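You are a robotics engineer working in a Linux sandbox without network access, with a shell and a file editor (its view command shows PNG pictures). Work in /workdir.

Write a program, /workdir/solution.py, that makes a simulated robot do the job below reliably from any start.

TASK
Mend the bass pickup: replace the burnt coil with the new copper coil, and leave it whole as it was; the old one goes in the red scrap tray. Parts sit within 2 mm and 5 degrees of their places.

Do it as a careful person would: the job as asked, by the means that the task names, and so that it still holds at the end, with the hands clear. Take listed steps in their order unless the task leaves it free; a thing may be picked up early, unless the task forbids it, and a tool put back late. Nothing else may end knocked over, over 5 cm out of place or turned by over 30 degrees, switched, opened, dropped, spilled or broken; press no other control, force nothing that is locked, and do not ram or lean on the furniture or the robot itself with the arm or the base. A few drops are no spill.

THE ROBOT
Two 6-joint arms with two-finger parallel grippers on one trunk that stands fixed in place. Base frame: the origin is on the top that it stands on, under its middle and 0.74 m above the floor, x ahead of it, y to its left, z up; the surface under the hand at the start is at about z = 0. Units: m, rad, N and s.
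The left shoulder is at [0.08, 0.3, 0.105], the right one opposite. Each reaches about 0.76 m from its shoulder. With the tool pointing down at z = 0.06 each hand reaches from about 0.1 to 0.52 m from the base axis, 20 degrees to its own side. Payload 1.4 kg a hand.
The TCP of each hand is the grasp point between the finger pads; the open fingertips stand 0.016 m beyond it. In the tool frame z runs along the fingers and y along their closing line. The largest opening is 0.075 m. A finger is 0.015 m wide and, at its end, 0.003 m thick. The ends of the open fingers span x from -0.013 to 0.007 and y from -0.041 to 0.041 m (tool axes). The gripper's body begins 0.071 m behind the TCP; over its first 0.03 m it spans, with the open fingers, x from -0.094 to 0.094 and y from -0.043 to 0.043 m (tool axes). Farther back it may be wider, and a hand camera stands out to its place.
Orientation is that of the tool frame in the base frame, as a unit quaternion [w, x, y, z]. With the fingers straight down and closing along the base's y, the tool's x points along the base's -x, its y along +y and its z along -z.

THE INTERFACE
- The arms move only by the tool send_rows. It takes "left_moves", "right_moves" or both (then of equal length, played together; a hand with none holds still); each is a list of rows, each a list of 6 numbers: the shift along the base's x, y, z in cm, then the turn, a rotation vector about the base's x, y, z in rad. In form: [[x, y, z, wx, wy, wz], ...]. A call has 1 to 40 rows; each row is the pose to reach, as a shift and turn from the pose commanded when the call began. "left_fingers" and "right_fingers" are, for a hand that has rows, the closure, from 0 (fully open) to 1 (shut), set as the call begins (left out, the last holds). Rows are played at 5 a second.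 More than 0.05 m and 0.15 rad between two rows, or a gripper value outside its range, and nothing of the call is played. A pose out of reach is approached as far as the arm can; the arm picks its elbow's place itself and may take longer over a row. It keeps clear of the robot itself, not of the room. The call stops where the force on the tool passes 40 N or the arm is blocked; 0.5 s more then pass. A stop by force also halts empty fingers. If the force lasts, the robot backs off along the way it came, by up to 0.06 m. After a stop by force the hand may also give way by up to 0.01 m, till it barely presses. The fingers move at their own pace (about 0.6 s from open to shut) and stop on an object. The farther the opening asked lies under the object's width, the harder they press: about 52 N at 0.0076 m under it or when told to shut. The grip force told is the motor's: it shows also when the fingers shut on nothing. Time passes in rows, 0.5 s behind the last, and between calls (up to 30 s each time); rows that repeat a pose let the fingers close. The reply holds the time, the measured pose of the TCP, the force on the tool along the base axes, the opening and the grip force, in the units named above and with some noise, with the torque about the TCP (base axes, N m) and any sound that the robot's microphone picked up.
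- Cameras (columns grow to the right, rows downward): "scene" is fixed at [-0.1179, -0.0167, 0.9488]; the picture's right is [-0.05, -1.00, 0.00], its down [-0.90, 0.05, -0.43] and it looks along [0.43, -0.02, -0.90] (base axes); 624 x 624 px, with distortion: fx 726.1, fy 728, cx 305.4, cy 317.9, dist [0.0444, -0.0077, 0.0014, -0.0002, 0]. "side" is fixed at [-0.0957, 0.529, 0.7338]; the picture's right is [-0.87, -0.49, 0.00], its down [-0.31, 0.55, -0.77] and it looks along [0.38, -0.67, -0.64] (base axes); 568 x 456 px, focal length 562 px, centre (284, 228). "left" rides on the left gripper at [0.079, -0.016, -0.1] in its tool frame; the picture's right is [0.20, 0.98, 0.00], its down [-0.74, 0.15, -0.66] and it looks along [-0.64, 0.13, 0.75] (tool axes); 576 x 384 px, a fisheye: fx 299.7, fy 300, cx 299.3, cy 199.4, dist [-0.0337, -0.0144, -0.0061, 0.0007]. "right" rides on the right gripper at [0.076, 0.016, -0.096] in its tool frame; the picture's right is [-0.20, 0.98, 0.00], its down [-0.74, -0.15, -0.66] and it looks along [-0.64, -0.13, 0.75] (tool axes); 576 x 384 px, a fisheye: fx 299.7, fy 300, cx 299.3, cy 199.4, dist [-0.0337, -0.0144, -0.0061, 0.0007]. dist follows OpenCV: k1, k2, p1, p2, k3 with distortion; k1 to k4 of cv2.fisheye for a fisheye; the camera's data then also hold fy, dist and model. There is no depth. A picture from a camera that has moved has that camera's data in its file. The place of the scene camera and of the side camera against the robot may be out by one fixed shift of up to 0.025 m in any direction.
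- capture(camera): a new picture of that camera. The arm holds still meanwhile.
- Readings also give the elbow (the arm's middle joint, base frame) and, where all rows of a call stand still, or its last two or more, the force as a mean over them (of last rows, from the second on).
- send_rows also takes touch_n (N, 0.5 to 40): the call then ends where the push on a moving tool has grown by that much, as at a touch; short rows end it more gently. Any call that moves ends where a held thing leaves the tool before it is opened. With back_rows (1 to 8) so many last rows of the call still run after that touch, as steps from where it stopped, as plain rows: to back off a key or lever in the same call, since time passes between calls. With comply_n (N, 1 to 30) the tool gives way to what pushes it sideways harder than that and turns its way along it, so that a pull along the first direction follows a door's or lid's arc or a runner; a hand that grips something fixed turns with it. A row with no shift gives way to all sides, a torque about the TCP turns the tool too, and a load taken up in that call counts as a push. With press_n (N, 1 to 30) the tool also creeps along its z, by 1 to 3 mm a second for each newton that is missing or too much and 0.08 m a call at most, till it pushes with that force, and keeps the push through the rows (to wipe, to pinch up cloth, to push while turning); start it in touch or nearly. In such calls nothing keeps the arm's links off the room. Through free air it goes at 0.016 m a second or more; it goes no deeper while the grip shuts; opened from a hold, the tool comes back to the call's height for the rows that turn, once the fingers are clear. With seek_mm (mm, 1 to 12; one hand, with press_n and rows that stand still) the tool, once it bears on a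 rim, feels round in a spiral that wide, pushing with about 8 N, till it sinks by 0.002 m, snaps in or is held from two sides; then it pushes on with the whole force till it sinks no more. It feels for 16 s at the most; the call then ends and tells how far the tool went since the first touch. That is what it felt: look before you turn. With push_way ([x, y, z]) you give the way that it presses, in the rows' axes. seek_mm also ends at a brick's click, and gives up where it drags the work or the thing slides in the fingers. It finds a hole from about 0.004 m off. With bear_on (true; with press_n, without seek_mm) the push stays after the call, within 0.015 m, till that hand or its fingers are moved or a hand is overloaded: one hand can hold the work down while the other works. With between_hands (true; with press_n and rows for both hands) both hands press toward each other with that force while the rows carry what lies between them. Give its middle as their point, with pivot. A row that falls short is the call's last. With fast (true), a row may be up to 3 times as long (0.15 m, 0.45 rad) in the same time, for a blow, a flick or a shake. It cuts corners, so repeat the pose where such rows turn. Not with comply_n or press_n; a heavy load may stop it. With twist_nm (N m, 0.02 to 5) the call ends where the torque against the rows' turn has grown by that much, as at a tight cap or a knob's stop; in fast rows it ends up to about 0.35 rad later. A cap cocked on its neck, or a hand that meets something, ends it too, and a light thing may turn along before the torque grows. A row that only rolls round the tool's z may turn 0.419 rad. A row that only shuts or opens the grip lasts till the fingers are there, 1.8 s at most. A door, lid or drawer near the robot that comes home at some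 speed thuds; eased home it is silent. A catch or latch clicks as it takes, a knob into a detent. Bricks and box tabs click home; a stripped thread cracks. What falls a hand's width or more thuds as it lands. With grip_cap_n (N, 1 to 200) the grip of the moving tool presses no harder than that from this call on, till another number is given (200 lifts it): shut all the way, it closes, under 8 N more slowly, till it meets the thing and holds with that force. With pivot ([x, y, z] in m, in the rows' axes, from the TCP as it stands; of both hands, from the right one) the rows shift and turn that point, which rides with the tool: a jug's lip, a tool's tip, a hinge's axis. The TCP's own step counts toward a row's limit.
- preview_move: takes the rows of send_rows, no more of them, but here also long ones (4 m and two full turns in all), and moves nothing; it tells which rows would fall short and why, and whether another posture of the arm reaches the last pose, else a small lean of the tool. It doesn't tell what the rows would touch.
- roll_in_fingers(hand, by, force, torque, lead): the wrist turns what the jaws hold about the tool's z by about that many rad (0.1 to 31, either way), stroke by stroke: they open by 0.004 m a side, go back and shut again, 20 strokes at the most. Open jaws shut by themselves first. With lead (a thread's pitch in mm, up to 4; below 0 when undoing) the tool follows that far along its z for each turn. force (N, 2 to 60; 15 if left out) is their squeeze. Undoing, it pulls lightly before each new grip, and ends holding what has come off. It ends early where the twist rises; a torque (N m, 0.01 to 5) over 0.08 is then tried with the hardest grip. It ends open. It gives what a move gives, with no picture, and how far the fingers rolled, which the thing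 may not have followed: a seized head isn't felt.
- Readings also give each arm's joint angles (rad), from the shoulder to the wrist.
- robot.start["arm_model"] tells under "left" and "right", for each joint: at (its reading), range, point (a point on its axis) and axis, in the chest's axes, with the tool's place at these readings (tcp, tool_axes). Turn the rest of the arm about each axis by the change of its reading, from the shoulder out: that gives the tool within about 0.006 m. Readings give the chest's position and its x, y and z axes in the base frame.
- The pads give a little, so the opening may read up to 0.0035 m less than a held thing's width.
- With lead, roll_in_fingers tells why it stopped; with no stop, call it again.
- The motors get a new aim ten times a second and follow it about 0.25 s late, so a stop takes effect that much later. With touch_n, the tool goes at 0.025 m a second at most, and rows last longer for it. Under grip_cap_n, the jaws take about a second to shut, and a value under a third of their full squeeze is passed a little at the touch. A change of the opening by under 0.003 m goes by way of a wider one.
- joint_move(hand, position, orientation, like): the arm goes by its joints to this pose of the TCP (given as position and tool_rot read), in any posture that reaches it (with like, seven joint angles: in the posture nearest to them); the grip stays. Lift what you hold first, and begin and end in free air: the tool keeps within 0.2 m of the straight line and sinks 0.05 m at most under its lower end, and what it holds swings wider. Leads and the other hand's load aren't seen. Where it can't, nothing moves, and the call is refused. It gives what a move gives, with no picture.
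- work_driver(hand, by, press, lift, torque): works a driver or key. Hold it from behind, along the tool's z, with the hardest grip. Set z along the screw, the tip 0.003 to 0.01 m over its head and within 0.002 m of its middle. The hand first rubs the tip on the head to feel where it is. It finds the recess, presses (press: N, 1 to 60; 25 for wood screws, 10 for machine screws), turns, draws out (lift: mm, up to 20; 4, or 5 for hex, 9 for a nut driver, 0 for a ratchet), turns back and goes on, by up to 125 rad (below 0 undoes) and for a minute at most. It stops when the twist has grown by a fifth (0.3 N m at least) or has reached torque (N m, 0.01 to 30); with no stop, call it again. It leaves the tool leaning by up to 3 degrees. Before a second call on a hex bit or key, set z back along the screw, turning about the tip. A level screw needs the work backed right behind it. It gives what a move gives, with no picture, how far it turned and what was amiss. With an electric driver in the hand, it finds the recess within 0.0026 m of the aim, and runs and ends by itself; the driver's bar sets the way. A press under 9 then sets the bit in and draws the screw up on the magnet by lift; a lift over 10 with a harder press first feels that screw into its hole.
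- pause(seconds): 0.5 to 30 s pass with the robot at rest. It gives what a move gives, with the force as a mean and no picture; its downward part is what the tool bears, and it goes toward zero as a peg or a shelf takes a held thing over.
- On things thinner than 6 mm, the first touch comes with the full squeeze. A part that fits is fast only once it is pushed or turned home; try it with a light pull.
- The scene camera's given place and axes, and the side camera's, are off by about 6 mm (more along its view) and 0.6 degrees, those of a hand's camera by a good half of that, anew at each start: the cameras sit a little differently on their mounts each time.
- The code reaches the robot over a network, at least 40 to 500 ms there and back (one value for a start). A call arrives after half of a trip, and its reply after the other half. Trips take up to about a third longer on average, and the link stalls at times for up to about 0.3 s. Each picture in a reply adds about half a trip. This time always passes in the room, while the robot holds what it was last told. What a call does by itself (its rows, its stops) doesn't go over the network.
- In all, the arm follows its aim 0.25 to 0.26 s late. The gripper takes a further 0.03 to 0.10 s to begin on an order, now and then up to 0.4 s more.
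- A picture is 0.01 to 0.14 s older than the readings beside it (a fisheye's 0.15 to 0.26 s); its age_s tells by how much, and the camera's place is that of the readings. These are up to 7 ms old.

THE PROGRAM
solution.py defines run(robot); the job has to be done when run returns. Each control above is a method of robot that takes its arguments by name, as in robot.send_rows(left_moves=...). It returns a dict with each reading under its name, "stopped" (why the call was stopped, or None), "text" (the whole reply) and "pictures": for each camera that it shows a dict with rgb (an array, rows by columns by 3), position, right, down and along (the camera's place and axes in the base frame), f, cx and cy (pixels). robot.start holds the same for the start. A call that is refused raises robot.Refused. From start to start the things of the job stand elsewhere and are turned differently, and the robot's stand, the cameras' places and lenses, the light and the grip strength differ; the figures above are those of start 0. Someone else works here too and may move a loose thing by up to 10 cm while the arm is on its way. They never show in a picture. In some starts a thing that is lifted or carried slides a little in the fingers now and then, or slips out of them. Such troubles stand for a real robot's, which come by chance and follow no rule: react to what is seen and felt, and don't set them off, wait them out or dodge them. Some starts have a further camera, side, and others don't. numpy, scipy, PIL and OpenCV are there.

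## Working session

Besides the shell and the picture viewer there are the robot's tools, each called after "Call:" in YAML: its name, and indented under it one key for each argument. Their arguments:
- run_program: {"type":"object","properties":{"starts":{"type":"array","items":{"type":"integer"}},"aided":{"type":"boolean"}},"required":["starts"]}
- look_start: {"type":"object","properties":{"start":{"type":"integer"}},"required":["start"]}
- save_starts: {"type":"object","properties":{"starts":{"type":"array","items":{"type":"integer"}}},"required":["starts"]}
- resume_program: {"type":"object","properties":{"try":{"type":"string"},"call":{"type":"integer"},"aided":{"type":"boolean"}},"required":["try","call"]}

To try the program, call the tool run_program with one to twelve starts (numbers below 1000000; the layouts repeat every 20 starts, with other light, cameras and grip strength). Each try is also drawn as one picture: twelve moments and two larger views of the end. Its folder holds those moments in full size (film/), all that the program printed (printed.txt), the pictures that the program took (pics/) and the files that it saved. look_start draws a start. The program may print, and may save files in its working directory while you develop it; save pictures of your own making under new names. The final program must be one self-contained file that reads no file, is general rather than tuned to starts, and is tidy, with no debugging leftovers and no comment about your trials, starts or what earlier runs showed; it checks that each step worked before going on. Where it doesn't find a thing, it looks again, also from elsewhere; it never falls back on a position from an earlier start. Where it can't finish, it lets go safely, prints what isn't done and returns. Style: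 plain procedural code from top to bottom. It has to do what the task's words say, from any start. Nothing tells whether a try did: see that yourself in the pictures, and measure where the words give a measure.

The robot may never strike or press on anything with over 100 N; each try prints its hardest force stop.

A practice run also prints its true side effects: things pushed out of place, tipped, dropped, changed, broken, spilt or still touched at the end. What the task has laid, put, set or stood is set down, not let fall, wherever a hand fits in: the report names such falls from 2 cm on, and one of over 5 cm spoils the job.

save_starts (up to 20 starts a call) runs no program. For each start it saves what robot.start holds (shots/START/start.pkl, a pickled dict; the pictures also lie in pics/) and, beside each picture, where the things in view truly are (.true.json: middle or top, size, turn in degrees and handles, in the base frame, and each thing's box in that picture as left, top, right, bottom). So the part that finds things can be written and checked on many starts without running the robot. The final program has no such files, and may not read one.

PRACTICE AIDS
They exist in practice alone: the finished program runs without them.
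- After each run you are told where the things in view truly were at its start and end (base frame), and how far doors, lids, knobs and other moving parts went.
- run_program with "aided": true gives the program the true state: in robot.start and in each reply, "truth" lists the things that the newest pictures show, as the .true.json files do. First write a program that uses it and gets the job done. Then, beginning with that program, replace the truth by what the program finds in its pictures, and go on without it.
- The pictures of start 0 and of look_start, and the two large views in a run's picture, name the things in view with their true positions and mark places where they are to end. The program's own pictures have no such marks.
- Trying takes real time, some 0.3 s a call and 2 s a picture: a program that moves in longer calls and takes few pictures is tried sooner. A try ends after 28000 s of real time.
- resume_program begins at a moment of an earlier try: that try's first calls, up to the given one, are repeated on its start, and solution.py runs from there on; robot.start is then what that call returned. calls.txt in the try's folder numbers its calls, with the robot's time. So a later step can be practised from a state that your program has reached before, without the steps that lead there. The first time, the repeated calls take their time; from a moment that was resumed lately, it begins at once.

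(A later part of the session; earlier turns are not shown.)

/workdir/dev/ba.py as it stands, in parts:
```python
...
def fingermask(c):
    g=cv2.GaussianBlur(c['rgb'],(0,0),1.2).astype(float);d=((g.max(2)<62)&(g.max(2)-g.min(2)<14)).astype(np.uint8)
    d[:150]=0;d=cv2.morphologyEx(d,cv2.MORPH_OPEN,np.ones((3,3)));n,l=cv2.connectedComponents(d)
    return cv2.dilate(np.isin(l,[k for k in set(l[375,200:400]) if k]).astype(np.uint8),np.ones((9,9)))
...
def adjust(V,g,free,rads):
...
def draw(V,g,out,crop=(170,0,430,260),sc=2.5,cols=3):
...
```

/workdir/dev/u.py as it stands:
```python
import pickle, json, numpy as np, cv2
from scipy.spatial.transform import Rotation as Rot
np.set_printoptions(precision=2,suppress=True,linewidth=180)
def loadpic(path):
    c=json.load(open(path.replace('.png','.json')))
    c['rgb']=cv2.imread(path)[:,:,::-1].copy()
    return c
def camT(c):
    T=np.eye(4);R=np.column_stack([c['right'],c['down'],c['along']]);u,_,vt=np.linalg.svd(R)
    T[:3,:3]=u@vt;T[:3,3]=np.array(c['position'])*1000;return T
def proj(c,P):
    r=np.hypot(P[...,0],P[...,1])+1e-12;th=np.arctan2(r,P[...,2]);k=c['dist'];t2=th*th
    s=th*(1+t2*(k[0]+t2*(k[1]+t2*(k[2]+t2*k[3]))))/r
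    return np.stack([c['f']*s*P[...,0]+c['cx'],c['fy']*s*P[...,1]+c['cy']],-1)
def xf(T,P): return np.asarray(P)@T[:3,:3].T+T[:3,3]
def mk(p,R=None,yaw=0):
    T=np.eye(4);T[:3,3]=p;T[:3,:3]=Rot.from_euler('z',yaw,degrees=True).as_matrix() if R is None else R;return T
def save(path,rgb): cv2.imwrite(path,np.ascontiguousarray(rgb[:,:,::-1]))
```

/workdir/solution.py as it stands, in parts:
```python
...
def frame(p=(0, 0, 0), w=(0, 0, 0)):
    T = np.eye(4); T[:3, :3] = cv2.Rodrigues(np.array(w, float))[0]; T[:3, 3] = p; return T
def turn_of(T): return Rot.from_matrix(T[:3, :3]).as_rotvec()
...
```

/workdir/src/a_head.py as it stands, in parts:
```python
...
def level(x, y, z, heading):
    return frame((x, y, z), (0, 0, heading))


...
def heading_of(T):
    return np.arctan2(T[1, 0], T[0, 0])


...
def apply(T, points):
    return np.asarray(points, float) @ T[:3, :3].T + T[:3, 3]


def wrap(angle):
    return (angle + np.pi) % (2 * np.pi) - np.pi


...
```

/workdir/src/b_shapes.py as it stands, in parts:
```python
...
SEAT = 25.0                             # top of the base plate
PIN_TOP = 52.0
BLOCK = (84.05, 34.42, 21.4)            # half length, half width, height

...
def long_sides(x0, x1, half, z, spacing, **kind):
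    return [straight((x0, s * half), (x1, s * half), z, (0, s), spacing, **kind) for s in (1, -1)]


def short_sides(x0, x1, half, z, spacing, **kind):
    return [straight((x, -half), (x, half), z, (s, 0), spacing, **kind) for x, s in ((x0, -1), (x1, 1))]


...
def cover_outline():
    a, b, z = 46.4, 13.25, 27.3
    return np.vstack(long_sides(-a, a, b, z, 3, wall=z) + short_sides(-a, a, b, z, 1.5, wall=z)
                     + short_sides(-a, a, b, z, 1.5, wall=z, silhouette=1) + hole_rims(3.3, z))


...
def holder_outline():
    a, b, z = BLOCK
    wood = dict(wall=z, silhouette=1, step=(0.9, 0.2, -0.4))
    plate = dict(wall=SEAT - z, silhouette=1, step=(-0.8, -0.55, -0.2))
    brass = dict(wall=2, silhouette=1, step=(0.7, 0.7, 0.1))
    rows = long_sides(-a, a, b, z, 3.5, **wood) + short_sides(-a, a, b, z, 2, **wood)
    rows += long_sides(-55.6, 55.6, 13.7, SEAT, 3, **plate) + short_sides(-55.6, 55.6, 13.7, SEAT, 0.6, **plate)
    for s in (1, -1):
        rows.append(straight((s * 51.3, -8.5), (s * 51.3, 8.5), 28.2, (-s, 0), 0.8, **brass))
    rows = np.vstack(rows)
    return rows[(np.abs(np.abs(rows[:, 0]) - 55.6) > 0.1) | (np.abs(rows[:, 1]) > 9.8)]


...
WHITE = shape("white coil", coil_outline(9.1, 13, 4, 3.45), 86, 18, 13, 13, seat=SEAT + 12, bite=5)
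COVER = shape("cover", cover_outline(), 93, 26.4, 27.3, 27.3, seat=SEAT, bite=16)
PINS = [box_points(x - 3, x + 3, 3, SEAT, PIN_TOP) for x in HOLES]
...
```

```bash
cd /workdir && cat > /tmp/t2.py <<'EOF'
import sys; sys.path.insert(0,'/workdir/dev')
from ba import *
C=pickle.load(open('/tmp/cal.pkl','rb'))
g=dict(G,bl=168.1,bw=68.84,bh=21.4,pl=111.2,pw=27.4,c0=51.3,c1=77.4,cw=17,cz=28.2,vl=92.8,vw=26.5,vz=52.3,vr=3.3)
for s in C:
    L=[l for l in pickle.load(open(f'runs/006_start{s}/log.pkl','rb')) if 'pic' in l]
    V=[]
    for l,o in zip(L[:11],C[s]):
        c=l['pic'];c['sm']=gaussian_filter(c['rgb'].astype(float),(.4,.4,0));c['fm']=fingermask(c)
        V.append(dict(c=c,what=['holder','cover'],T=o[3]))
    gg=dict(g)
    print(s,c['f'],c['fy'],c['cx'],c['cy'],c['dist'],c['rgb'].shape)
    adjust(V,gg,['bl','bw','bh','pl','pw','c0','c1','cw','cz','vl','vw','vr'],[2,1.5,1.5])
    if s==5: draw(V[:6],gg,'/tmp/a.png',crop=(170,0,430,200),sc=2.4)
EOF
python3 /tmp/t2.py
```

```text
0 299.7 300.0 299.3 199.4 [-0.03 -0.01 -0.01  0.  ] (384, 576, 3)
bl=174.14(0.14) bw=71.61(0.08) bh=19.63(0.09) pl=114.05(0.15) pw=26.40(0.11) c0=52.69(0.04) c1=79.54(0.06) cw=17.52(0.03) cz=27.86(0.05) vl=95.47(0.07) vw=27.13(0.03) vr=2.69(0.01)
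3 299.7 300.0 299.3 199.4 [-0.03 -0.01 -0.01  0.  ] (384, 576, 3)
bl=171.87(0.14) bw=70.65(0.07) bh=20.21(0.08) pl=112.78(0.15) pw=26.71(0.08) c0=51.92(0.04) c1=78.51(0.06) cw=17.31(0.03) cz=27.84(0.05) vl=94.37(0.08) vw=26.76(0.03) vr=2.26(0.01)
5 299.7 300.0 299.3 199.4 [-0.03 -0.01 -0.01  0.  ] (384, 576, 3)
bl=170.59(0.13) bw=70.03(0.07) bh=20.39(0.08) pl=111.89(0.13) pw=26.41(0.10) c0=51.50(0.04) c1=77.93(0.06) cw=17.17(0.03) cz=28.16(0.04) vl=93.54(0.07) vw=26.57(0.02) vr=2.06(0.01)
8 299.7 300.0 299.3 199.4 [-0.03 -0.01 -0.01  0.  ] (384, 576, 3)
bl=171.98(0.16) bw=70.64(0.08) bh=20.52(0.09) pl=113.08(0.15) pw=27.16(0.09) c0=52.10(0.05) c1=78.69(0.07) cw=17.38(0.03) cz=27.97(0.05) vl=94.66(0.09) vw=26.94(0.03) vr=3.04(0.01)
12 299.7 300.0 299.3 199.4 [-0.03 -0.01 -0.01  0.  ] (384, 576, 3)
bl=173.93(0.14) bw=71.50(0.07) bh=20.15(0.08) pl=114.02(0.14) pw=26.81(0.09) c0=52.52(0.04) c1=79.46(0.06) cw=17.54(0.03) cz=27.86(0.05) vl=95.51(0.07) vw=27.20(0.03) vr=2.74(0.01)
17 299.7 300.0 299.3 199.4 [-0.03 -0.01 -0.01  0.  ] (384, 576, 3)
bl=172.55(0.15) bw=71.00(0.08) bh=20.05(0.09) pl=113.25(0.14) pw=26.84(0.10) c0=52.16(0.05) c1=78.90(0.07) cw=17.47(0.03) cz=27.92(0.05) vl=94.63(0.08) vw=26.96(0.03) vr=3.10(0.01)
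```

View /tmp/a.png

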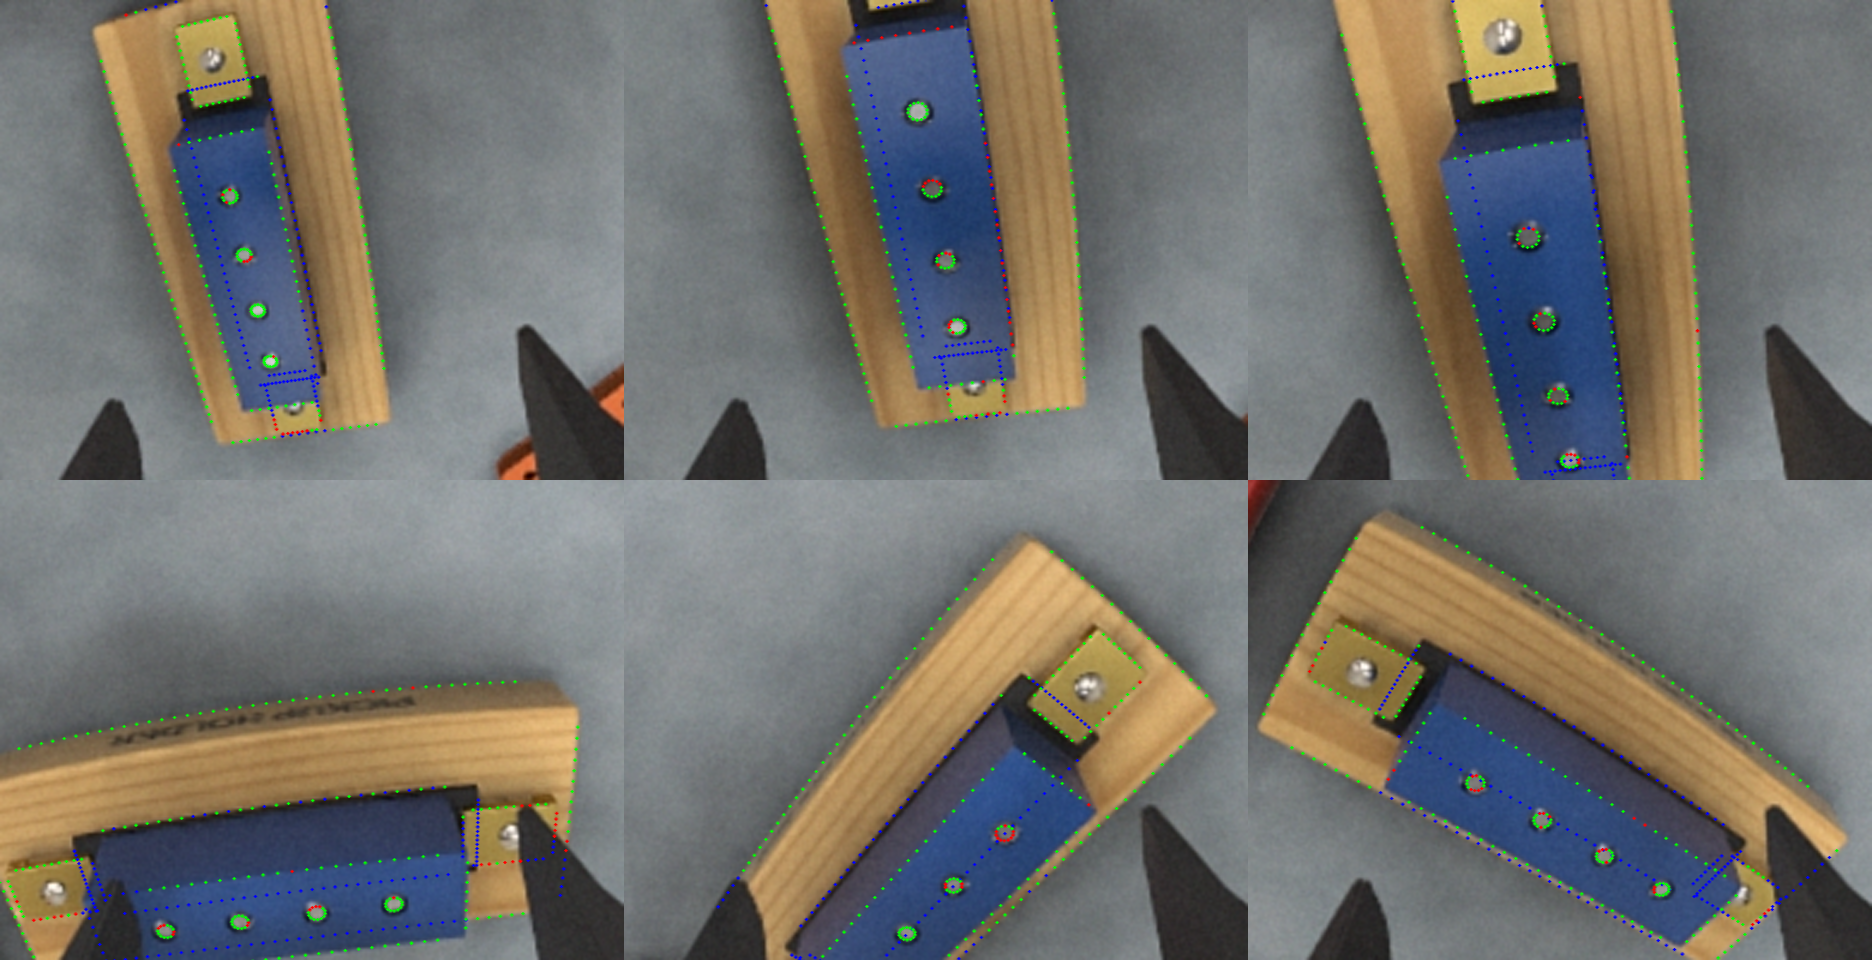

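```bash
cd /workdir && sed -i "s/\['bl','bw','bh','pl','pw','c0','c1','cw','cz','vl','vw','vr'\]/['bl','bw','bh','pl','pw','c0','c1','cw','cz','vz','vw','pitch']/; /print(s,c/d; /if s==5: draw/d" /tmp/t2.py && python3 /tmp/t2.py | sed 's/([0-9.]*)//g'
```

```text
bl=169.24 bw=69.53 bh=19.39 pl=110.88 pw=25.75 c0=51.22 c1=77.33 cw=17.00 cz=27.37 vz=51.21 vw=26.31 pitch=18.95
bl=168.93 bw=69.45 bh=19.64 pl=110.91 pw=26.14 c0=51.10 c1=77.26 cw=17.04 cz=27.26 vz=51.16 vw=26.31 pitch=18.94
bl=169.16 bw=69.50 bh=19.79 pl=111.01 pw=25.97 c0=51.10 c1=77.29 cw=17.02 cz=27.55 vz=51.43 vw=26.36 pitch=19.01
bl=168.68 bw=69.32 bh=19.83 pl=110.90 pw=26.30 c0=51.11 c1=77.18 cw=17.04 cz=27.26 vz=51.07 vw=26.38 pitch=18.90
bl=169.14 bw=69.52 bh=20.07 pl=110.83 pw=26.28 c0=51.04 c1=77.26 cw=17.07 cz=27.53 vz=51.45 vw=26.37 pitch=18.81
bl=169.17 bw=69.58 bh=19.79 pl=111.07 pw=26.35 c0=51.15 c1=77.37 cw=17.11 cz=27.49 vz=51.43 vw=26.40 pitch=18.88
```

```bash
cd /workdir && cat > /tmp/t1.py <<'EOF'
import pickle,numpy as np
np.set_printoptions(precision=1,suppress=True,linewidth=200)
L=[l for l in pickle.load(open(f'runs/005_start2/log.pkl','rb')) if l['tag']=='sweep']
q0=L[0]['cmd']
for l in L[5:40]: print((l['cmd']-q0)*1000,(l['q']-q0)*1000,(l['qr']-q0)*1000)
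for s in range(0,20,4):
    st=pickle.load(open(f'shots/{s}/start.pkl','rb'));print(np.array(st['chest position'])*1000,st['chest axes'],st['right_position'],st['arm_model']['right']['point'][0])
print(st.keys())
EOF
python3 /tmp/t1.py 2>/dev/null
```

```text
[ 25.  25. -20.  30.  30.  30.] [ 17.3  19.2 -12.   24.   14.1  17.5] [ 15.8  18.  -10.   23.3  14.1  17.6]
[ 30.  30. -24.  36.  36.  36.] [ 19.8  18.9 -11.9  25.5  16.5  20.1] [ 19.8  18.  -12.   25.3  17.1  17.6]
[ 35.  35. -28.  42.  42.  42.] [ 24.7  20.6 -10.   30.4  23.1  25.2] [ 24.8  22.  -12.   32.3  22.1  26.6]
[ 40.  40. -32.  48.  48.  48.] [ 30.9  21.9 -11.3  32.2  31.6  35.8] [ 31.8  22.  -12.   33.3  31.1  35.6]
[ 45.  45. -36.  54.  54.  54.] [ 37.6  30.9 -14.6  41.4  37.7  41.5] [ 36.8  30.  -15.   42.3  36.1  42.6]
[ 50.  50. -40.  60.  60.  60.] [ 46.7  32.2 -15.8  45.2  46.6  46.7] [ 45.8  32.  -15.   46.3  47.1  45.6]
[ 45.  45. -36.  54.  54.  54.] [ 43.2  34.8 -19.4  50.5  45.9  46.2] [ 43.8  34.  -19.   49.3  45.1  45.6]
[ 40.  40. -32.  48.  48.  48.] [ 41.6  33.5 -18.4  48.3  47.3  45.9] [ 40.8  34.  -19.   47.3  45.1  45.6]
[ 35.  35. -28.  42.  42.  42.] [ 39.8  32.9 -18.   47.1  45.   44.1] [ 40.8  34.  -19.   49.3  45.1  43.6]
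[ 30.  30. -24.  36.  36.  36.] [ 37.3  34.  -19.5  48.   43.2  42.9] [ 36.8  34.  -21.   47.3  43.1  43.6]
[ 25.  25. -20.  30.  30.  30.] [ 32.1  34.1 -20.4  44.8  42.2  43.2] [ 33.8  34.  -21.   44.3  42.1  43.6]
[ 20.  20. -16.  24.  24.  24.] [ 25.6  33.2 -20.2  34.3  37.2  36.4] [ 24.8  34.  -21.   33.3  36.1  35.6]
[ 15.  15. -12.  18.  18.  18.] [ 25.4  33.5 -20.4  32.7  34.8  31.8] [ 24.8  32.  -21.   32.3  35.1  31.6]
[10. 10. -8. 12. 12. 12.] [ 17.4  31.6 -18.7  20.6  27.1  30.6] [ 17.8  32.  -21.   21.3  26.1  29.6]
[ 5.  5. -4.  6.  6.  6.] [ 13.5  24.8 -14.5  14.7  20.5  19.4] [ 13.8  25.  -15.   16.3  21.1  19.6]
[0. 0. 0. 0. 0. 0.] [  7.3  24.6 -14.2  13.2  11.8  13.1] [  6.8  24.  -15.   14.3  10.1  12.6]
[-5. -5.  4. -6. -6. -6.] [  0.6  16.9 -13.3   7.2   5.7   6.2] [  0.8  17.  -14.    7.3   5.1   5.6]
[-10. -10.   8. -12. -12. -12.] [-3.1 10.7 -7.   0.1  1.3 -0.3] [-3.2 11.  -8.   0.3  2.1 -1.4]
[-15. -15.  12. -18. -18. -18.] [-4.2  9.7 -4.9 -6.  -2.5 -4.2] [-5.2 10.  -7.  -4.7 -3.9 -5.4]
[-20. -20.  16. -24. -24. -24.] [ -8.9   5.5  -0.  -11.1  -8.3  -6. ] [-10.2   6.   -1.  -11.7  -8.9  -6.4]
[-25. -25.  20. -30. -30. -30.] [-16.4   1.2   1.1 -15.3 -17.3 -16.3] [-15.2   1.    2.  -16.7 -15.9 -15.4]
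[-30. -30.  24. -36. -36. -36.] [-21.1  -3.    6.1 -19.2 -20.6 -20.9] [-22.2  -4.    6.  -18.7 -20.9 -22.4]
[-35. -35.  28. -42. -42. -42.] [-26.8 -12.3  10.3 -25.6 -29.3 -27.8] [-27.2 -13.   11.  -25.7 -29.9 -27.4]
[-40. -40.  32. -48. -48. -48.] [-30.1 -13.8  10.7 -30.5 -35.9 -32.3] [-29.2 -15.   11.  -30.7 -34.9 -32.4]
[-45. -45.  36. -54. -54. -54.] [-40.7 -24.3  20.9 -38.9 -46.2 -44. ] [-40.2 -25.   21.  -39.7 -45.9 -43.4]
[-50. -50.  40. -60. -60. -60.] [-42.  -24.8  22.2 -45.2 -48.5 -47.9] [-43.2 -25.   23.  -44.7 -50.9 -48.4]
[-45. -45.  36. -54. -54. -54.] [-42.4 -28.3  24.  -47.2 -49.9 -46.8] [-43.2 -29.   25.  -46.7 -50.9 -48.4]
[-40. -40.  32. -48. -48. -48.] [-42.8 -29.1  27.2 -49.6 -49.9 -47.1] [-43.2 -29.   27.  -46.7 -50.9 -48.4]
[-35. -35.  28. -42. -42. -42.] [-36.9 -28.7  26.1 -47.2 -49.  -47. ] [-38.2 -29.   27.  -46.7 -48.9 -46.4]
[-30. -30.  24. -36. -36. -36.] [-37.  -27.6  25.9 -46.2 -48.3 -47.1] [-38.2 -29.   27.  -46.7 -48.9 -46.4]
[-25. -25.  20. -30. -30. -30.] [-31.1 -28.5  27.1 -46.3 -43.6 -41.4] [-31.2 -29.   27.  -46.7 -43.9 -41.4]
[-20. -20.  16. -24. -24. -24.] [-29.  -27.5  25.9 -34.3 -41.2 -38.2] [-29.2 -27.   27.  -34.7 -41.9 -38.4]
[-15. -15.  12. -18. -18. -18.] [-24.1 -27.8  26.6 -28.7 -34.4 -32.1] [-24.2 -27.   27.  -27.7 -32.9 -31.4]
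[-10. -10.   8. -12. -12. -12.] [-19.9 -28.3  27.1 -26.6 -29.1 -25.1] [-20.2 -27.   27.  -25.7 -29.9 -25.4]
[-5. -5.  4. -6. -6. -6.] [-10.1 -21.8  26.7 -19.2 -19.8 -15.6] [-10.2 -22.   25.  -18.7 -18.9 -17.4]
[  0.2  -0.1 104.8] [[1.0, 0.0, 0.0], [0.0, 1.0, 0.0], [0.0, 0.0, 1.0]] [0.3988, -0.294, 0.1217] [0.06, -0.3, -0.0409]
[ -0.1  -0.2 105.1] [[1.0, 0.0, 0.0], [0.0, 1.0, 0.0], [0.0, 0.0, 1.0]] [0.3974, -0.2934, 0.1254] [0.06, -0.3, -0.0409]
[ -0.3   0.  104.9] [[1.0, 0.0, 0.0], [0.0, 1.0, 0.0], [0.0, 0.0, 1.0]] [0.3981, -0.294, 0.1211] [0.06, -0.3, -0.0409]
[  0.1  -0.  104.9] [[1.0, 0.0, 0.0], [0.0, 1.0, 0.0], [0.0, 0.0, 1.0]] [0.3979, -0.2934, 0.1209] [0.06, -0.3, -0.0409]
[  0.1   0.1 104.9] [[1.0, 0.0, 0.0], [0.0, 1.0, 0.0], [0.0, 0.0, 1.0]] [0.3984, -0.2937, 0.1209] [0.06, -0.3, -0.0409]
dict_keys(['stopped', 'text', 'time', 'left_position', 'left_tool_rot', 'left_wrist_force', 'left_wrist_torque', 'left_finger_gap', 'left_grasp_force', 'left_joint angles', 'left_elbow', 'right_position', 'right_tool_rot', 'right_wrist_force', 'right_wrist_torque', 'right_finger_gap', 'right_grasp_force', 'right_joint angles', 'right_elbow', 'chest position', 'chest axes', 'pictures', 'arm_model'])
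```

View /workdir/start0/pics/000_side.png

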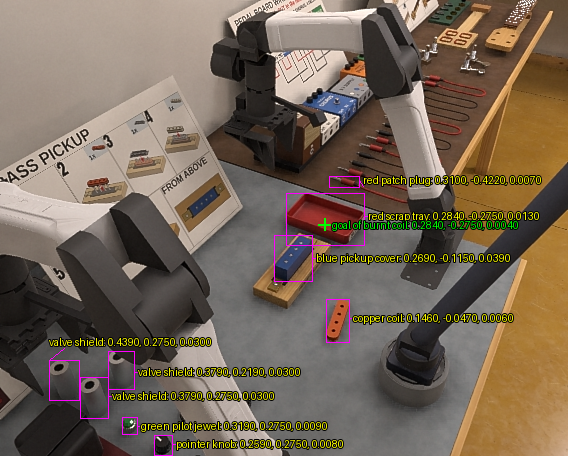

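```bash
cd /workdir && python3 - <<'EOF'
import re
p='src/b_shapes.py';s=open(p).read()
s=s.replace("BLOCK = (84.05, 34.42, 21.4)  ","BLOCK = (84.55, 34.75, 20.9)  ")
s=s.replace("a, b, z = 46.4, 13.25, 27.3","a, b, z = 46.4, 13.18, 27.5")
s=s.replace("wood = dict(wall=z, silhouette=1","wood = dict(wall=z - 1.15, silhouette=1")
s=s.replace("long_sides(-55.6, 55.6, 13.7, SEAT, 3, **plate) + short_sides(-55.6, 55.6, 13.7, SEAT, 0.6, **plate)","long_sides(-55.5, 55.5, 13.5, SEAT, 3, **plate) + short_sides(-55.5, 55.5, 13.5, SEAT, 0.6, **plate)")
s=s.replace("(s * 51.3, -8.5), (s * 51.3, 8.5), 28.2","(s * 51.1, -8.5), (s * 51.1, 8.5), 28.55")
s=s.replace("- 55.6) > 0.1","- 55.5) > 0.1").replace("plate = dict(wall=SEAT - z,","plate = dict(wall=3,")
s=s.replace("93, 26.4, 27.3, 27.3,","93, 26.4, 27.5, 27.5,")
open(p,'w').write(s)
EOF
cat > src/d_arm.py <<'EOF'


# ---------------------------------------------------------------- the arm
# Friction makes each joint stop short of its command by its "play", so commands lead by that much.

JOINTS = [0, 1, 3, 4, 5, 6]             # the readings list one more joint, which never turns
arm = SimpleNamespace()


def kinematics(joints):
    """Pose of the tool at these joint angles, and its Jacobian."""
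    T, lines = frame(arm.chest), []
    for axis, point, angle in zip(arm.axes, arm.points, joints - arm.zero):
        lines.append((T[:3, :3] @ axis, apply(T, point)))
        T = T @ frame(point, axis * angle) @ frame(-point)
    T = T @ arm.tcp
    axes, points = np.array(lines).transpose(1, 0, 2)
    return T, np.hstack([np.cross(axes, T[:3, 3] - points), axes]).T


def step_between(A, B):
    """Shift and turn from A to B in the base's axes."""
    return np.r_[B[:3, 3] - A[:3, 3], turn_of(B @ inv(A))]


def solve(pose, joints):
    for _ in range(30):
        T, jacobian = kinematics(joints)
        change = np.linalg.lstsq(jacobian, step_between(T, pose), rcond=None)[0]
        joints = joints + change / max(1, np.abs(change).max() / 0.3)
        if np.abs(change).max() < 1e-5:
            break
    return joints


def tool_at(joints):
    """Where the tool truly is at these readings."""
    return kinematics(joints + arm.offsets)[0]


def joints_for(pose):
    """Readings at which the tool truly is at a pose that points downward."""
    x, y = pose[:2, 3] - arm.points[0, :2]
    swing = np.arctan2(y, x)
    return solve(pose, np.array([swing, 0.2, 1.6, 1.35, np.pi / 2, wrap(swing + np.pi - heading_of(pose))])) - arm.offsets


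def reachable(pose):
    joints = joints_for(pose)
    return (norm(step_between(tool_at(joints), pose)) < 0.1
            and (joints > arm.limits[:, 0]).all() and (joints < arm.limits[:, 1]).all())


def read(reply):
    w, x, y, z = reply["right_tool_rot"]
    pose = frame(np.array(reply["right_position"]) * 1000, Rotation.from_quat([x, y, z, w]).as_rotvec())
    arm.joints = solve(pose, np.array(reply["right_joint angles"])[JOINTS])
    arm.tool = tool_at(arm.joints)
    arm.gap = reply["right_finger_gap"] * 1000
    arm.stopped = reply["stopped"]


def start_arm(robot):
    model = robot.start["arm_model"]["right"]
    arm.robot = robot
    arm.chest = np.array(robot.start["chest position"]) * 1000
    arm.zero = np.array(model["at"])[JOINTS]
    arm.axes = np.array(model["axis"])[JOINTS]
    arm.axes /= norm(arm.axes, axis=1)[:, None]
    arm.points = np.array(model["point"])[JOINTS] * 1000
    arm.limits = np.array(model["range"])[JOINTS] + [0.04, -0.04]
    arm.tcp = frame(np.array(model["tcp"]) * 1000, Rotation.from_matrix(np.array(model["tool_axes"]).T).as_rotvec())
    arm.offsets = np.zeros(6)
    arm.play = np.array([7, 19, 18, 12, 12, 16]) / 1000
    arm.doubt = np.full(6, 0.5)
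    read(robot.start)
    arm.command = arm.joints.copy()


def send(commands, **options):
    """Play a list of joint commands as one call."""
    first = kinematics(arm.command)[0]
    rows = [(step_between(first, kinematics(joints)[0]) / [10, 10, 10, 1, 1, 1]).tolist() for joints in commands]
    read(arm.robot.send_rows(right_moves=rows, **options))
    arm.command = commands[-1].copy()
    if arm.stopped:
        arm.command, arm.doubt = arm.joints.copy(), np.ones(6)


def follow(path, learn=True, **options):
    """Lead the joints along a list of joint angles."""
    for first in range(0, len(path), 40):
        commands, reached, side = [], arm.joints, np.zeros(6)
        run = np.zeros(6)
        for joints in path[first:first + 40]:
            moving = np.abs(joints - reached) > 0.0012
            way = np.where(moving, np.sign(joints - reached), side)
            run = np.where(way == side, run, 0) + np.abs(joints - reached) * moving
            reached, side = np.where(moving, joints, reached), way
            commands.append(joints + side * arm.play)
        send(commands, **options)
        if arm.stopped:
            return
    if learn:
        clear = run > 0.012
        surprise = np.clip(arm.command - arm.joints - side * arm.play, -0.025, 0.025) * clear
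        arm.command -= arm.doubt * surprise
        arm.play = np.clip(arm.play + 0.1 * (1 - arm.doubt) * side * surprise, 0.003, 0.035)
        arm.doubt = np.where(clear, np.maximum(0.15, arm.doubt / (1 + arm.doubt)), arm.doubt)
EOF
cat > dev/build.py <<'EOF'
import sys,glob
# usage: build.py [extra dev files appended]
s=''.join(open(f).read() if i==0 or open(f).read().startswith('\n\n') else '\n\n'+open(f).read() for i,f in enumerate(sorted(glob.glob('/workdir/src/[a-z]_*.py'))))
for f in sys.argv[1:]: s+='\n\n'+open(f).read()
open('/workdir/solution.py','w').write(s)
EOF
cat > dev/e6.py <<'EOF'
import pickle
def run(robot):
    start_arm(robot); LOG=[]
    def glide(q):
        n=int(np.abs(q-arm.joints).max()/.06)+1
        follow([arm.joints+(q-arm.joints)*k/n for k in range(1,n+1)]+[q])
    q0=joints_for(level(290,-140,110,270*DEG)@OVER)
    glide(q0+.05);glide(q0-.04);glide(q0+.04);glide(q0)
    c0=arm.command.copy()
    # 1 mrad increments, all joints, continuing and reversing
    sg=-np.ones(6)
    for k in range(25):
        send([arm.command+sg*.001]);LOG.append(('inc',arm.command.copy(),arm.joints.copy()))
    for k in range(6):
        send([arm.command]);LOG.append(('hold',arm.command.copy(),arm.joints.copy()))
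    # one joint only
    for j in (0,3):
        send([arm.joints.copy()]);LOG.append(('centre',arm.command.copy(),arm.joints.copy()))
        for k in range(20):
            send([arm.command+np.eye(6)[j]*.0015]);LOG.append(('one%d'%j,arm.command.copy(),arm.joints.copy()))
    # dither toward small random targets
    rng=np.random.default_rng(0)
    for k in range(10):
        q=q0+rng.normal(0,.005,6)
        send([q+s*(arm.play+a) for a,s in zip(np.repeat(np.linspace(.008,-.008,12),2),np.tile([1,1,-1,-1],6))]+[q]);LOG.append(('dither',q,arm.joints.copy()))
    for k in range(14):
        q=q0+rng.normal(0,.005,6)
        follow([q]);LOG.append(('lead',q,arm.joints.copy()))
    print(arm.play*1000)
    A=kinematics(arm.command)[0]
    for p,h in (((66,-143,20),90),((66,-143,20),135),((127,14,20),180),((110,0,20),180),((110,0,20),270),((560,100,20),200)):
        r=robot.preview_move(right_moves=[(step_between(A,level(*p,h*DEG)@OVER)/[10,10,10,1,1,1]).tolist()])
        print(p,h,list(r.keys()) if p[0]==560 else '',r['text'][:330])
    pickle.dump(LOG,open('log.pkl','wb'))
EOF
python3 dev/build.py dev/e6.py
```

```text
(no output)
```

Call:
run_program:
  starts: [2]
  aided: true

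```text
start 2: the program crashed; ended at 4 s after 2 calls; force stops 0; side effects: none; picture: runs/007_start2/film.png
truly, at the start (base frame, m): copper coil middle [0.188, -0.082, 0.006], turned 104.0 degrees; white taped coil middle [0.319, -0.215, 0.044], turned -90.0 degrees; blue pickup cover middle [0.319, -0.215, 0.039], turned -90.0 degrees; scrap top [0.334, -0.375, 0.004], turned 0.0 degrees; amplifier chassis middle [0.334, 0.4, 0.063], turned -90.0 degrees; red scrap tray middle [0.334, -0.375, 0.013], turned 0.0 degrees; pointer knob middle [0.309, 0.175, 0.008], turned -100.0 degrees; green pilot jewel middle [0.369, 0.175, 0.009], turned -90.0 degrees; pointer knob middle [0.249, 0.175, 0.008], turned -70.0 degrees; valve shield middle [0.429, 0.175, 0.03], turned -90.0 degrees; pointer knob middle [0.309, 0.119, 0.008], turned -145.0 degrees; pointer knob middle [0.249, 0.119, 0.008], turned -125.0 degrees; valve shield middle [0.429, 0.119, 0.03], turned -90.0 degrees; valve shield middle [0.489, 0.175, 0.03], turned -90.0 degrees; red patch plug middle [0.36, -0.522, 0.007], turned -90.0 degrees; pointer knob middle [0.309, 0.063, 0.008], turned -60.0 degrees
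truly, at the end (base frame, m): copper coil middle [0.188, -0.082, 0.006], turned 104.0 degrees; white taped coil middle [0.319, -0.215, 0.044], turned -90.0 degrees; blue pickup cover middle [0.319, -0.215, 0.039], turned -90.0 degrees; scrap top [0.334, -0.375, 0.004], turned 0.0 degrees; amplifier chassis middle [0.334, 0.4, 0.063], turned -90.0 degrees; pointer knob middle [0.309, 0.175, 0.008], turned -100.0 degrees; green pilot jewel middle [0.369, 0.175, 0.009], turned -90.0 degrees; pointer knob middle [0.249, 0.175, 0.008], turned -70.0 degrees; valve shield middle [0.429, 0.175, 0.03], turned -90.0 degrees; pointer knob middle [0.309, 0.119, 0.008], turned -145.0 degrees; pointer knob middle [0.249, 0.119, 0.008], turned -125.0 degrees; pointer knob middle [0.249, 0.063, 0.008], turned -40.0 degrees; pointer knob middle [0.309, 0.063, 0.008], turned -60.0 degrees; valve shield middle [0.429, 0.119, 0.03], turned -90.0 degrees; valve shield middle [0.489, 0.175, 0.03], turned -90.0 degrees; red scrap tray middle [0.334, -0.375, 0.013], turned 0.0 degrees
Traceback (most recent call last):
  File "solution.py", line 557, in run
    glide(q0+.05);glide(q0-.04);glide(q0+.04);glide(q0)
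                  ~~~~~^^^^^^^^
  File "solution.py", line 555, in glide
    follow([arm.joints+(q-arm.joints)*k/n for k in range(1,n+1)]+[q])
    ~~~~~~^^^^^^^^^^^^^^^^^^^^^^^^^^^^^^^^^^^^^^^^^^^^^^^^^^^^^^^^^^^
  File "solution.py", line 539, in follow
    send(commands, **options)
    ~~~~^^^^^^^^^^^^^^^^^^^^^
  File "solution.py", line 522, in send
    read(arm.robot.send_rows(right_moves=rows, **options))
         ~~~~~~~~~~~~~~~~~~~^^^^^^^^^^^^^^^^^^^^^^^^^^^^^
Refused: row 1 steps farther than a row can; nothing moved
```

```bash
cd /workdir && python3 - <<'EOF'
p='src/d_arm.py';s=open(p).read()
s=s[:s.index("def send(")]+'''def send(commands, **options):
    """Play a list of joint commands, in steps that a row can take."""
    steps = [arm.command]
    for joints in commands:
        size = step_between(kinematics(steps[-1])[0], kinematics(joints)[0])
        count = int(max(norm(size[:3]) / 42, norm(size[3:]) / 0.135)) + 1
        steps.extend(np.linspace(steps[-1], joints, count + 1)[1:])
    for first in range(0, len(steps) - 1, 40):
        start, *poses = [kinematics(joints)[0] for joints in steps[first:first + 41]]
        rows = [(step_between(start, pose) / [10, 10, 10, 1, 1, 1]).tolist() for pose in poses]
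        read(arm.robot.send_rows(right_moves=rows, **options))
        if arm.stopped:
            arm.command, arm.doubt = arm.joints.copy(), np.ones(6)
            return
    arm.command = steps[-1].copy()


def follow(path, learn=True, **options):
    """Lead the joints along a list of joint angles; in free air, learn their play from the result."""
    commands, reached, side, run = [], arm.joints, np.zeros(6), np.zeros(6)
    for joints in path:
        moving = np.abs(joints - reached) > 0.0012
        way = np.where(moving, np.sign(joints - reached), side)
        run = np.where(way == side, run, 0) + np.abs(joints - reached) * moving
        reached, side = np.where(moving, joints, reached), way
        commands.append(joints + side * arm.play)
    send(commands, **options)
    if learn and not arm.stopped:
        clear = run > 0.012
        surprise = np.clip(arm.command - arm.joints - side * arm.play, -0.025, 0.025) * clear
        arm.command -= arm.doubt * surprise
        arm.play = np.clip(arm.play + 0.1 * (1 - arm.doubt) * side * surprise, 0.003, 0.035)
        arm.doubt = np.where(clear, np.maximum(0.15, arm.doubt / (1 + arm.doubt)), arm.doubt)
'''
open(p,'w').write(s)
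EOF
python3 dev/build.py dev/e6.py
```

```text
(no output)
```

Call:
run_program:
  starts: [2]
  aided: true

```text
start 2: the program ran to its end; ended at 139 s after 107 calls; force stops 0; side effects: none; picture: runs/008_start2/film.png
truly, at the start (base frame, m): copper coil middle [0.188, -0.082, 0.006], turned 104.0 degrees; white taped coil middle [0.319, -0.215, 0.044], turned -90.0 degrees; blue pickup cover middle [0.319, -0.215, 0.039], turned -90.0 degrees; scrap top [0.334, -0.375, 0.004], turned 0.0 degrees; amplifier chassis middle [0.334, 0.4, 0.063], turned -90.0 degrees; red scrap tray middle [0.334, -0.375, 0.013], turned 0.0 degrees; pointer knob middle [0.309, 0.175, 0.008], turned -100.0 degrees; green pilot jewel middle [0.369, 0.175, 0.009], turned -90.0 degrees; pointer knob middle [0.249, 0.175, 0.008], turned -70.0 degrees; valve shield middle [0.429, 0.175, 0.03], turned -90.0 degrees; pointer knob middle [0.309, 0.119, 0.008], turned -145.0 degrees; pointer knob middle [0.249, 0.119, 0.008], turned -125.0 degrees; valve shield middle [0.429, 0.119, 0.03], turned -90.0 degrees; valve shield middle [0.489, 0.175, 0.03], turned -90.0 degrees; red patch plug middle [0.36, -0.522, 0.007], turned -90.0 degrees; pointer knob middle [0.309, 0.063, 0.008], turned -60.0 degrees
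truly, at the end (base frame, m): copper coil middle [0.188, -0.082, 0.006], turned 104.0 degrees; white taped coil middle [0.319, -0.215, 0.044], turned -90.0 degrees; blue pickup cover middle [0.319, -0.215, 0.039], turned -90.0 degrees; scrap top [0.334, -0.375, 0.004], turned 0.0 degrees; amplifier chassis middle [0.334, 0.4, 0.063], turned -90.0 degrees; pointer knob middle [0.309, 0.175, 0.008], turned -100.0 degrees; green pilot jewel middle [0.369, 0.175, 0.009], turned -90.0 degrees; pointer knob middle [0.249, 0.175, 0.008], turned -70.0 degrees; valve shield middle [0.429, 0.175, 0.03], turned -90.0 degrees; pointer knob middle [0.309, 0.119, 0.008], turned -145.0 degrees; pointer knob middle [0.249, 0.119, 0.008], turned -125.0 degrees; pointer knob middle [0.309, 0.063, 0.008], turned -60.0 degrees; pointer knob middle [0.249, 0.063, 0.008], turned -40.0 degrees; valve shield middle [0.429, 0.119, 0.03], turned -90.0 degrees; valve shield middle [0.489, 0.175, 0.03], turned -90.0 degrees; red fuse cap middle [0.369, 0.063, 0.01], turned -90.0 degrees
[ 7.65302143 18.51818835 18.67947182 11.09445245 13.14731599 16.43097263]
(66, -143, 20) 90  right hand would fall short: row 1 (row 1: the arm would meet the robot's body; short by 0.048 m and 0.628 rad; no clear posture reaches the last pose from here)
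(66, -143, 20) 135  right hand would fall short: row 1 (row 1: the arm would meet the robot's body; short by 0.033 m and 0.314 rad; no clear posture reaches the last pose from here)
(127, 14, 20) 180  every row is in reach
(110, 0, 20) 180  every row is in reach
(110, 0, 20) 270  every row is in reach
(560, 100, 20) 200 ['stopped', 'text', 'right hand would fall short', 'truth', 'pictures'] right hand would fall short: row 1 (row 1: joint 4 at its end (1 is at the shoulder); short by 0.204 m and 0.663 rad; no clear posture reaches the last pose from here)
```

```bash
cd /workdir && cat > /tmp/t1.py <<'EOF'
import pickle,numpy as np,glob
np.set_printoptions(precision=1,suppress=True,linewidth=200)
L=pickle.load(open(sorted(glob.glob('runs/*'))[-1]+'/log.pkl','rb'))
q0=L[0][2]
for t,c,q in L:
    if t in('inc','hold'): print(t,((c-q0)*1000).round(),((q-q0)*1000).round())
for j in (0,3): print(j,np.array([(q-q0)[j]*1000 for t,c,q in L if t=='one%d'%j]))
for n in ('dither','lead'):
    E=np.array([(q-c)*1000 for t,c,q in L if t==n]);print(n,E.mean(0),E.std(0))
EOF
python3 /tmp/t1.py
```

```text
inc [ -4. -11. -19.  -9. -12. -13.] [0. 0. 0. 0. 0. 0.]
inc [ -5. -12. -20. -10. -13. -14.] [ 0.  0. -5.  1. -0.  0.]
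inc [ -6. -13. -21. -11. -14. -15.] [ 0. -0. -5. -1. -2.  0.]
inc [ -7. -14. -22. -12. -15. -16.] [ 1.  0. -9. -1. -5. -2.]
inc [ -8. -15. -23. -13. -16. -17.] [-1. -1. -8. -2. -7. -4.]
inc [ -9. -16. -24. -14. -17. -18.] [ -4.   0. -15.  -1.  -9.  -6.]
inc [-10. -17. -25. -15. -18. -19.] [ -2.  -0. -15.  -5.  -5.  -5.]
inc [-11. -18. -26. -16. -19. -20.] [ -2.   1. -16.  -4.  -5.  -5.]
inc [-12. -19. -27. -17. -20. -21.] [ -5.  -1. -15.  -6. -10. -11.]
inc [-13. -20. -28. -18. -21. -22.] [ -5.   0. -18.  -4. -10. -10.]
inc [-14. -21. -29. -19. -22. -23.] [ -6.  -1. -17.  -9. -10. -11.]
inc [-15. -22. -30. -20. -23. -24.] [ -6.  -2. -16. -11. -10. -11.]
inc [-16. -23. -31. -21. -24. -25.] [ -6.  -2. -17. -11. -10. -11.]
inc [-17. -24. -32. -22. -25. -26.] [ -6.  -1. -18. -10. -10. -12.]
inc [-18. -25. -33. -23. -26. -27.] [-10.  -2. -18. -11. -11. -11.]
inc [-19. -26. -34. -24. -27. -28.] [-10.  -1. -20. -11. -11. -11.]
inc [-20. -27. -35. -25. -28. -29.] [ -9.  -7. -19. -17. -11. -13.]
inc [-21. -28. -36. -26. -29. -30.] [-15.  -9. -19. -17. -14. -17.]
inc [-22. -29. -37. -27. -30. -31.] [-14.  -9. -21. -19. -12. -16.]
inc [-23. -30. -38. -28. -31. -32.] [-19.  -8. -26. -16. -21. -21.]
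inc [-24. -31. -39. -29. -32. -33.] [-19.  -9. -26. -17. -21. -21.]
inc [-25. -32. -40. -30. -33. -34.] [-19.  -8. -27. -17. -21. -21.]
inc [-26. -33. -41. -31. -34. -35.] [-20.  -7. -33. -16. -21. -21.]
inc [-27. -34. -42. -32. -35. -36.] [-21. -10. -31. -19. -22. -24.]
inc [-28. -35. -43. -33. -36. -37.] [-21. -10. -32. -21. -22. -24.]
hold [-28. -35. -43. -33. -36. -37.] [-21.  -9. -32. -20. -22. -24.]
hold [-28. -35. -43. -33. -36. -37.] [-21.  -9. -33. -20. -22. -24.]
hold [-28. -35. -43. -33. -36. -37.] [-21.  -9. -34. -20. -22. -25.]
hold [-28. -35. -43. -33. -36. -37.] [-21.  -8. -35. -19. -22. -25.]
hold [-28. -35. -43. -33. -36. -37.] [-21. -10. -34. -21. -22. -25.]
hold [-28. -35. -43. -33. -36. -37.] [-21. -10. -33. -21. -22. -25.]
0 [-20.3 -18.9 -18.7 -19.1 -16.3 -16.  -16.  -15.3 -14.9 -13.3 -11.3  -8.6  -7.9  -6.3  -4.2  -2.4  -0.1   0.2   2.9   4.8]
3 [-19.7 -19.7 -19.7 -21.  -17.5 -17.1 -17.1 -18.8 -18.8 -18.8 -18.4 -11.7 -11.7 -11.3  -8.5  -8.5  -8.5  -2.2  -2.4  -2. ]
dither [ 5.6  6.4 -4.9  0.7  1.4  5.7] [0.7 0.9 2.7 0.9 1.1 1.9]
lead [ 3.7  4.  -2.   0.9 -0.1  2.7] [2.2 3.  2.6 1.6 1.8 2.5]
```

```bash
cd /workdir && cat > /tmp/t1.py <<'EOF'
import json,numpy as np
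for s in range(20):
    T={}
    for c in ('scene','side','right','left'):
        for t in json.load(open(f'shots/{s}/pics/000_{c}.true.json'))['things']: T.setdefault(t['name'],t)
    c=T['copper coil'];x,y=np.array(c['centre'][:2])*1000;sw=np.degrees(np.arctan2(y+300,x-60))
    print(s,(x,y).__repr__().replace('np.float64',''),'yaw',c['yaw'],'r %.0f'%np.hypot(x-60,y+300),'roll %.0f'%((sw+180-c['yaw']+180)%360-180),'holder',T['blue pickup cover']['centre'][:2],'tray',T['red scrap tray']['centre'][:2],T['red scrap tray']['yaw'])
EOF
python3 /tmp/t1.py; cat runs/008_start2/calls.txt | head -5; ls -la --time-style=full-iso runs/008_start2 | head
```

```text
0 ((146.0), (-47.0)) yaw 101.0 r 267 roll 150 holder [0.269, -0.115] tray [0.284, -0.275] 0.0
1 3.8 s send_rows
2 5.5 s send_rows
3 6.9 s send_rows
4 8.2 s send_rows
5 9.0 s send_rows
total 1168
drwxr-xr-x  4 agent agent    4096 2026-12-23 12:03:59.274371834 +0000 .
drwxr-xr-x 16 agent agent    4096 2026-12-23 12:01:46.366377803 +0000 ..
-rw-r--r--  1 agent agent    2176 1970-01-01 00:00:00.000000000 +0000 calls.txt
drwxr-xr-x  2 agent agent    4096 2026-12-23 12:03:59.262371834 +0000 film
-rw-r--r--  1 agent agent 1124050 1970-01-01 00:00:00.000000000 +0000 film.png
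-rw-r--r--  1 agent agent   15954 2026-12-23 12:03:49.208517044 +0000 log.pkl
drwxr-xr-x  2 agent agent    4096 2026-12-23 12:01:46.937496991 +0000 pics
-rw-r--r--  1 agent agent     817 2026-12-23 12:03:49.205778648 +0000 printed.txt
-rw-r--r--  1 agent agent   27227 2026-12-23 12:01:46.372933124 +0000 solution.pyTraceback (most recent call last):
  File "/tmp/t1.py", line 7, in <module>
    print(s,(x,y).__repr__().replace('np.float64',''),'yaw',c['yaw'],'r %.0f'%np.hypot(x-60,y+300),'roll %.0f'%((sw+180-c['yaw']+180)%360-180),'holder',T['blue pickup cover']['centre'][:2],'tray',T['red scrap tray']['centre'][:2],T['red scrap tray']['yaw'])
                                                                                                                                                                                                    ~^^^^^^^^^^^^^^^^^^
KeyError: 'red scrap tray'
```

```bash
cd /workdir && sed -i "s/T\['red scrap tray'\]\['centre'\]\[:2\],T\['red scrap tray'\]\['yaw'\]/T.get('red scrap tray',{}).get('centre')/" /tmp/t1.py && python3 /tmp/t1.py; for d in runs/006_*; do echo $d $(stat -c %y $d/solution.py | cut -c12-19) $(stat -c %y $d/log.pkl| cut -c12-19) $(tail -1 $d/calls.txt); done
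```

```text
0 ((146.0), (-47.0)) yaw 101.0 r 267 roll 150 holder [0.269, -0.115] tray [0.284, -0.275, 0.013]
1 ((157.0), (-118.0)) yaw 14.0 r 206 roll -132 holder [0.269, -0.115] tray None
2 ((188.0), (-82.0)) yaw 104.0 r 253 roll 136 holder [0.319, -0.215] tray [0.334, -0.375, 0.013]
3 ((129.0), (-169.0)) yaw 133.0 r 148 roll 109 holder [0.319, -0.165] tray [0.334, -0.325, 0.013]
4 ((66.0), (-143.0)) yaw -72.0 r 157 roll -20 holder [0.269, -0.115] tray [0.284, -0.275, 0.013]
5 ((152.0), (0.0)) yaw 39.0 r 314 roll -146 holder [0.269, -0.115] tray [0.284, -0.275, 0.013]
6 ((211.0), (-80.0)) yaw 156.0 r 267 roll 80 holder [0.319, -0.165] tray [0.334, -0.325, 0.013]
7 ((339.0), (24.0)) yaw 132.0 r 428 roll 97 holder [0.269, -0.115] tray [0.284, -0.275, 0.013]
8 ((411.0), (-236.0)) yaw 97.0 r 357 roll 93 holder [0.319, -0.215] tray [0.334, -0.375, 0.013]
9 ((150.0), (74.0)) yaw -14.0 r 385 roll -90 holder [0.269, -0.115] tray [0.284, -0.275, 0.013]
10 ((158.0), (-23.0)) yaw -109.0 r 294 roll -0 holder [0.269, -0.115] tray [0.284, -0.275, 0.013]
11 ((372.0), (-41.0)) yaw 55.0 r 405 roll 165 holder [0.269, -0.115] tray None
12 ((188.0), (-81.0)) yaw -163.0 r 254 roll 43 holder [0.319, -0.115] tray [0.334, -0.275, 0.013]
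13 ((156.0), (-81.0)) yaw 130.0 r 239 roll 116 holder [0.269, -0.115] tray [0.284, -0.275, 0.013]
14 ((217.0), (49.0)) yaw -112.0 r 383 roll -2 holder [0.269, -0.115] tray [0.284, -0.275, 0.013]
15 ((394.0), (-101.0)) yaw -54.0 r 389 roll -95 holder [0.269, -0.115] tray [0.284, -0.275, 0.013]
16 ((148.0), (-80.0)) yaw -112.0 r 237 roll 0 holder [0.319, -0.165] tray [0.334, -0.325, 0.013]
17 ((204.0), (38.0)) yaw -77.0 r 367 roll -36 holder [0.269, -0.115] tray [0.284, -0.275, 0.013]
18 ((127.0), (14.0)) yaw -128.0 r 321 roll 26 holder [0.269, -0.115] tray [0.284, -0.275, 0.013]
19 ((217.0), (-125.0)) yaw 109.0 r 235 roll 119 holder [0.319, -0.115] tray [0.334, -0.275, 0.013]
runs/006_start0 09:44:51 09:46:30 30 56.5 s capture
runs/006_start12 09:45:28 09:47:04 30 62.5 s capture
runs/006_start17 09:44:52 09:46:31 30 55.4 s capture
runs/006_start3 09:44:51 09:46:39 30 65.8 s capture
runs/006_start5 09:44:51 09:46:32 30 59.2 s capture
runs/006_start8 09:45:28 09:47:12 30 68.6 s capture
```

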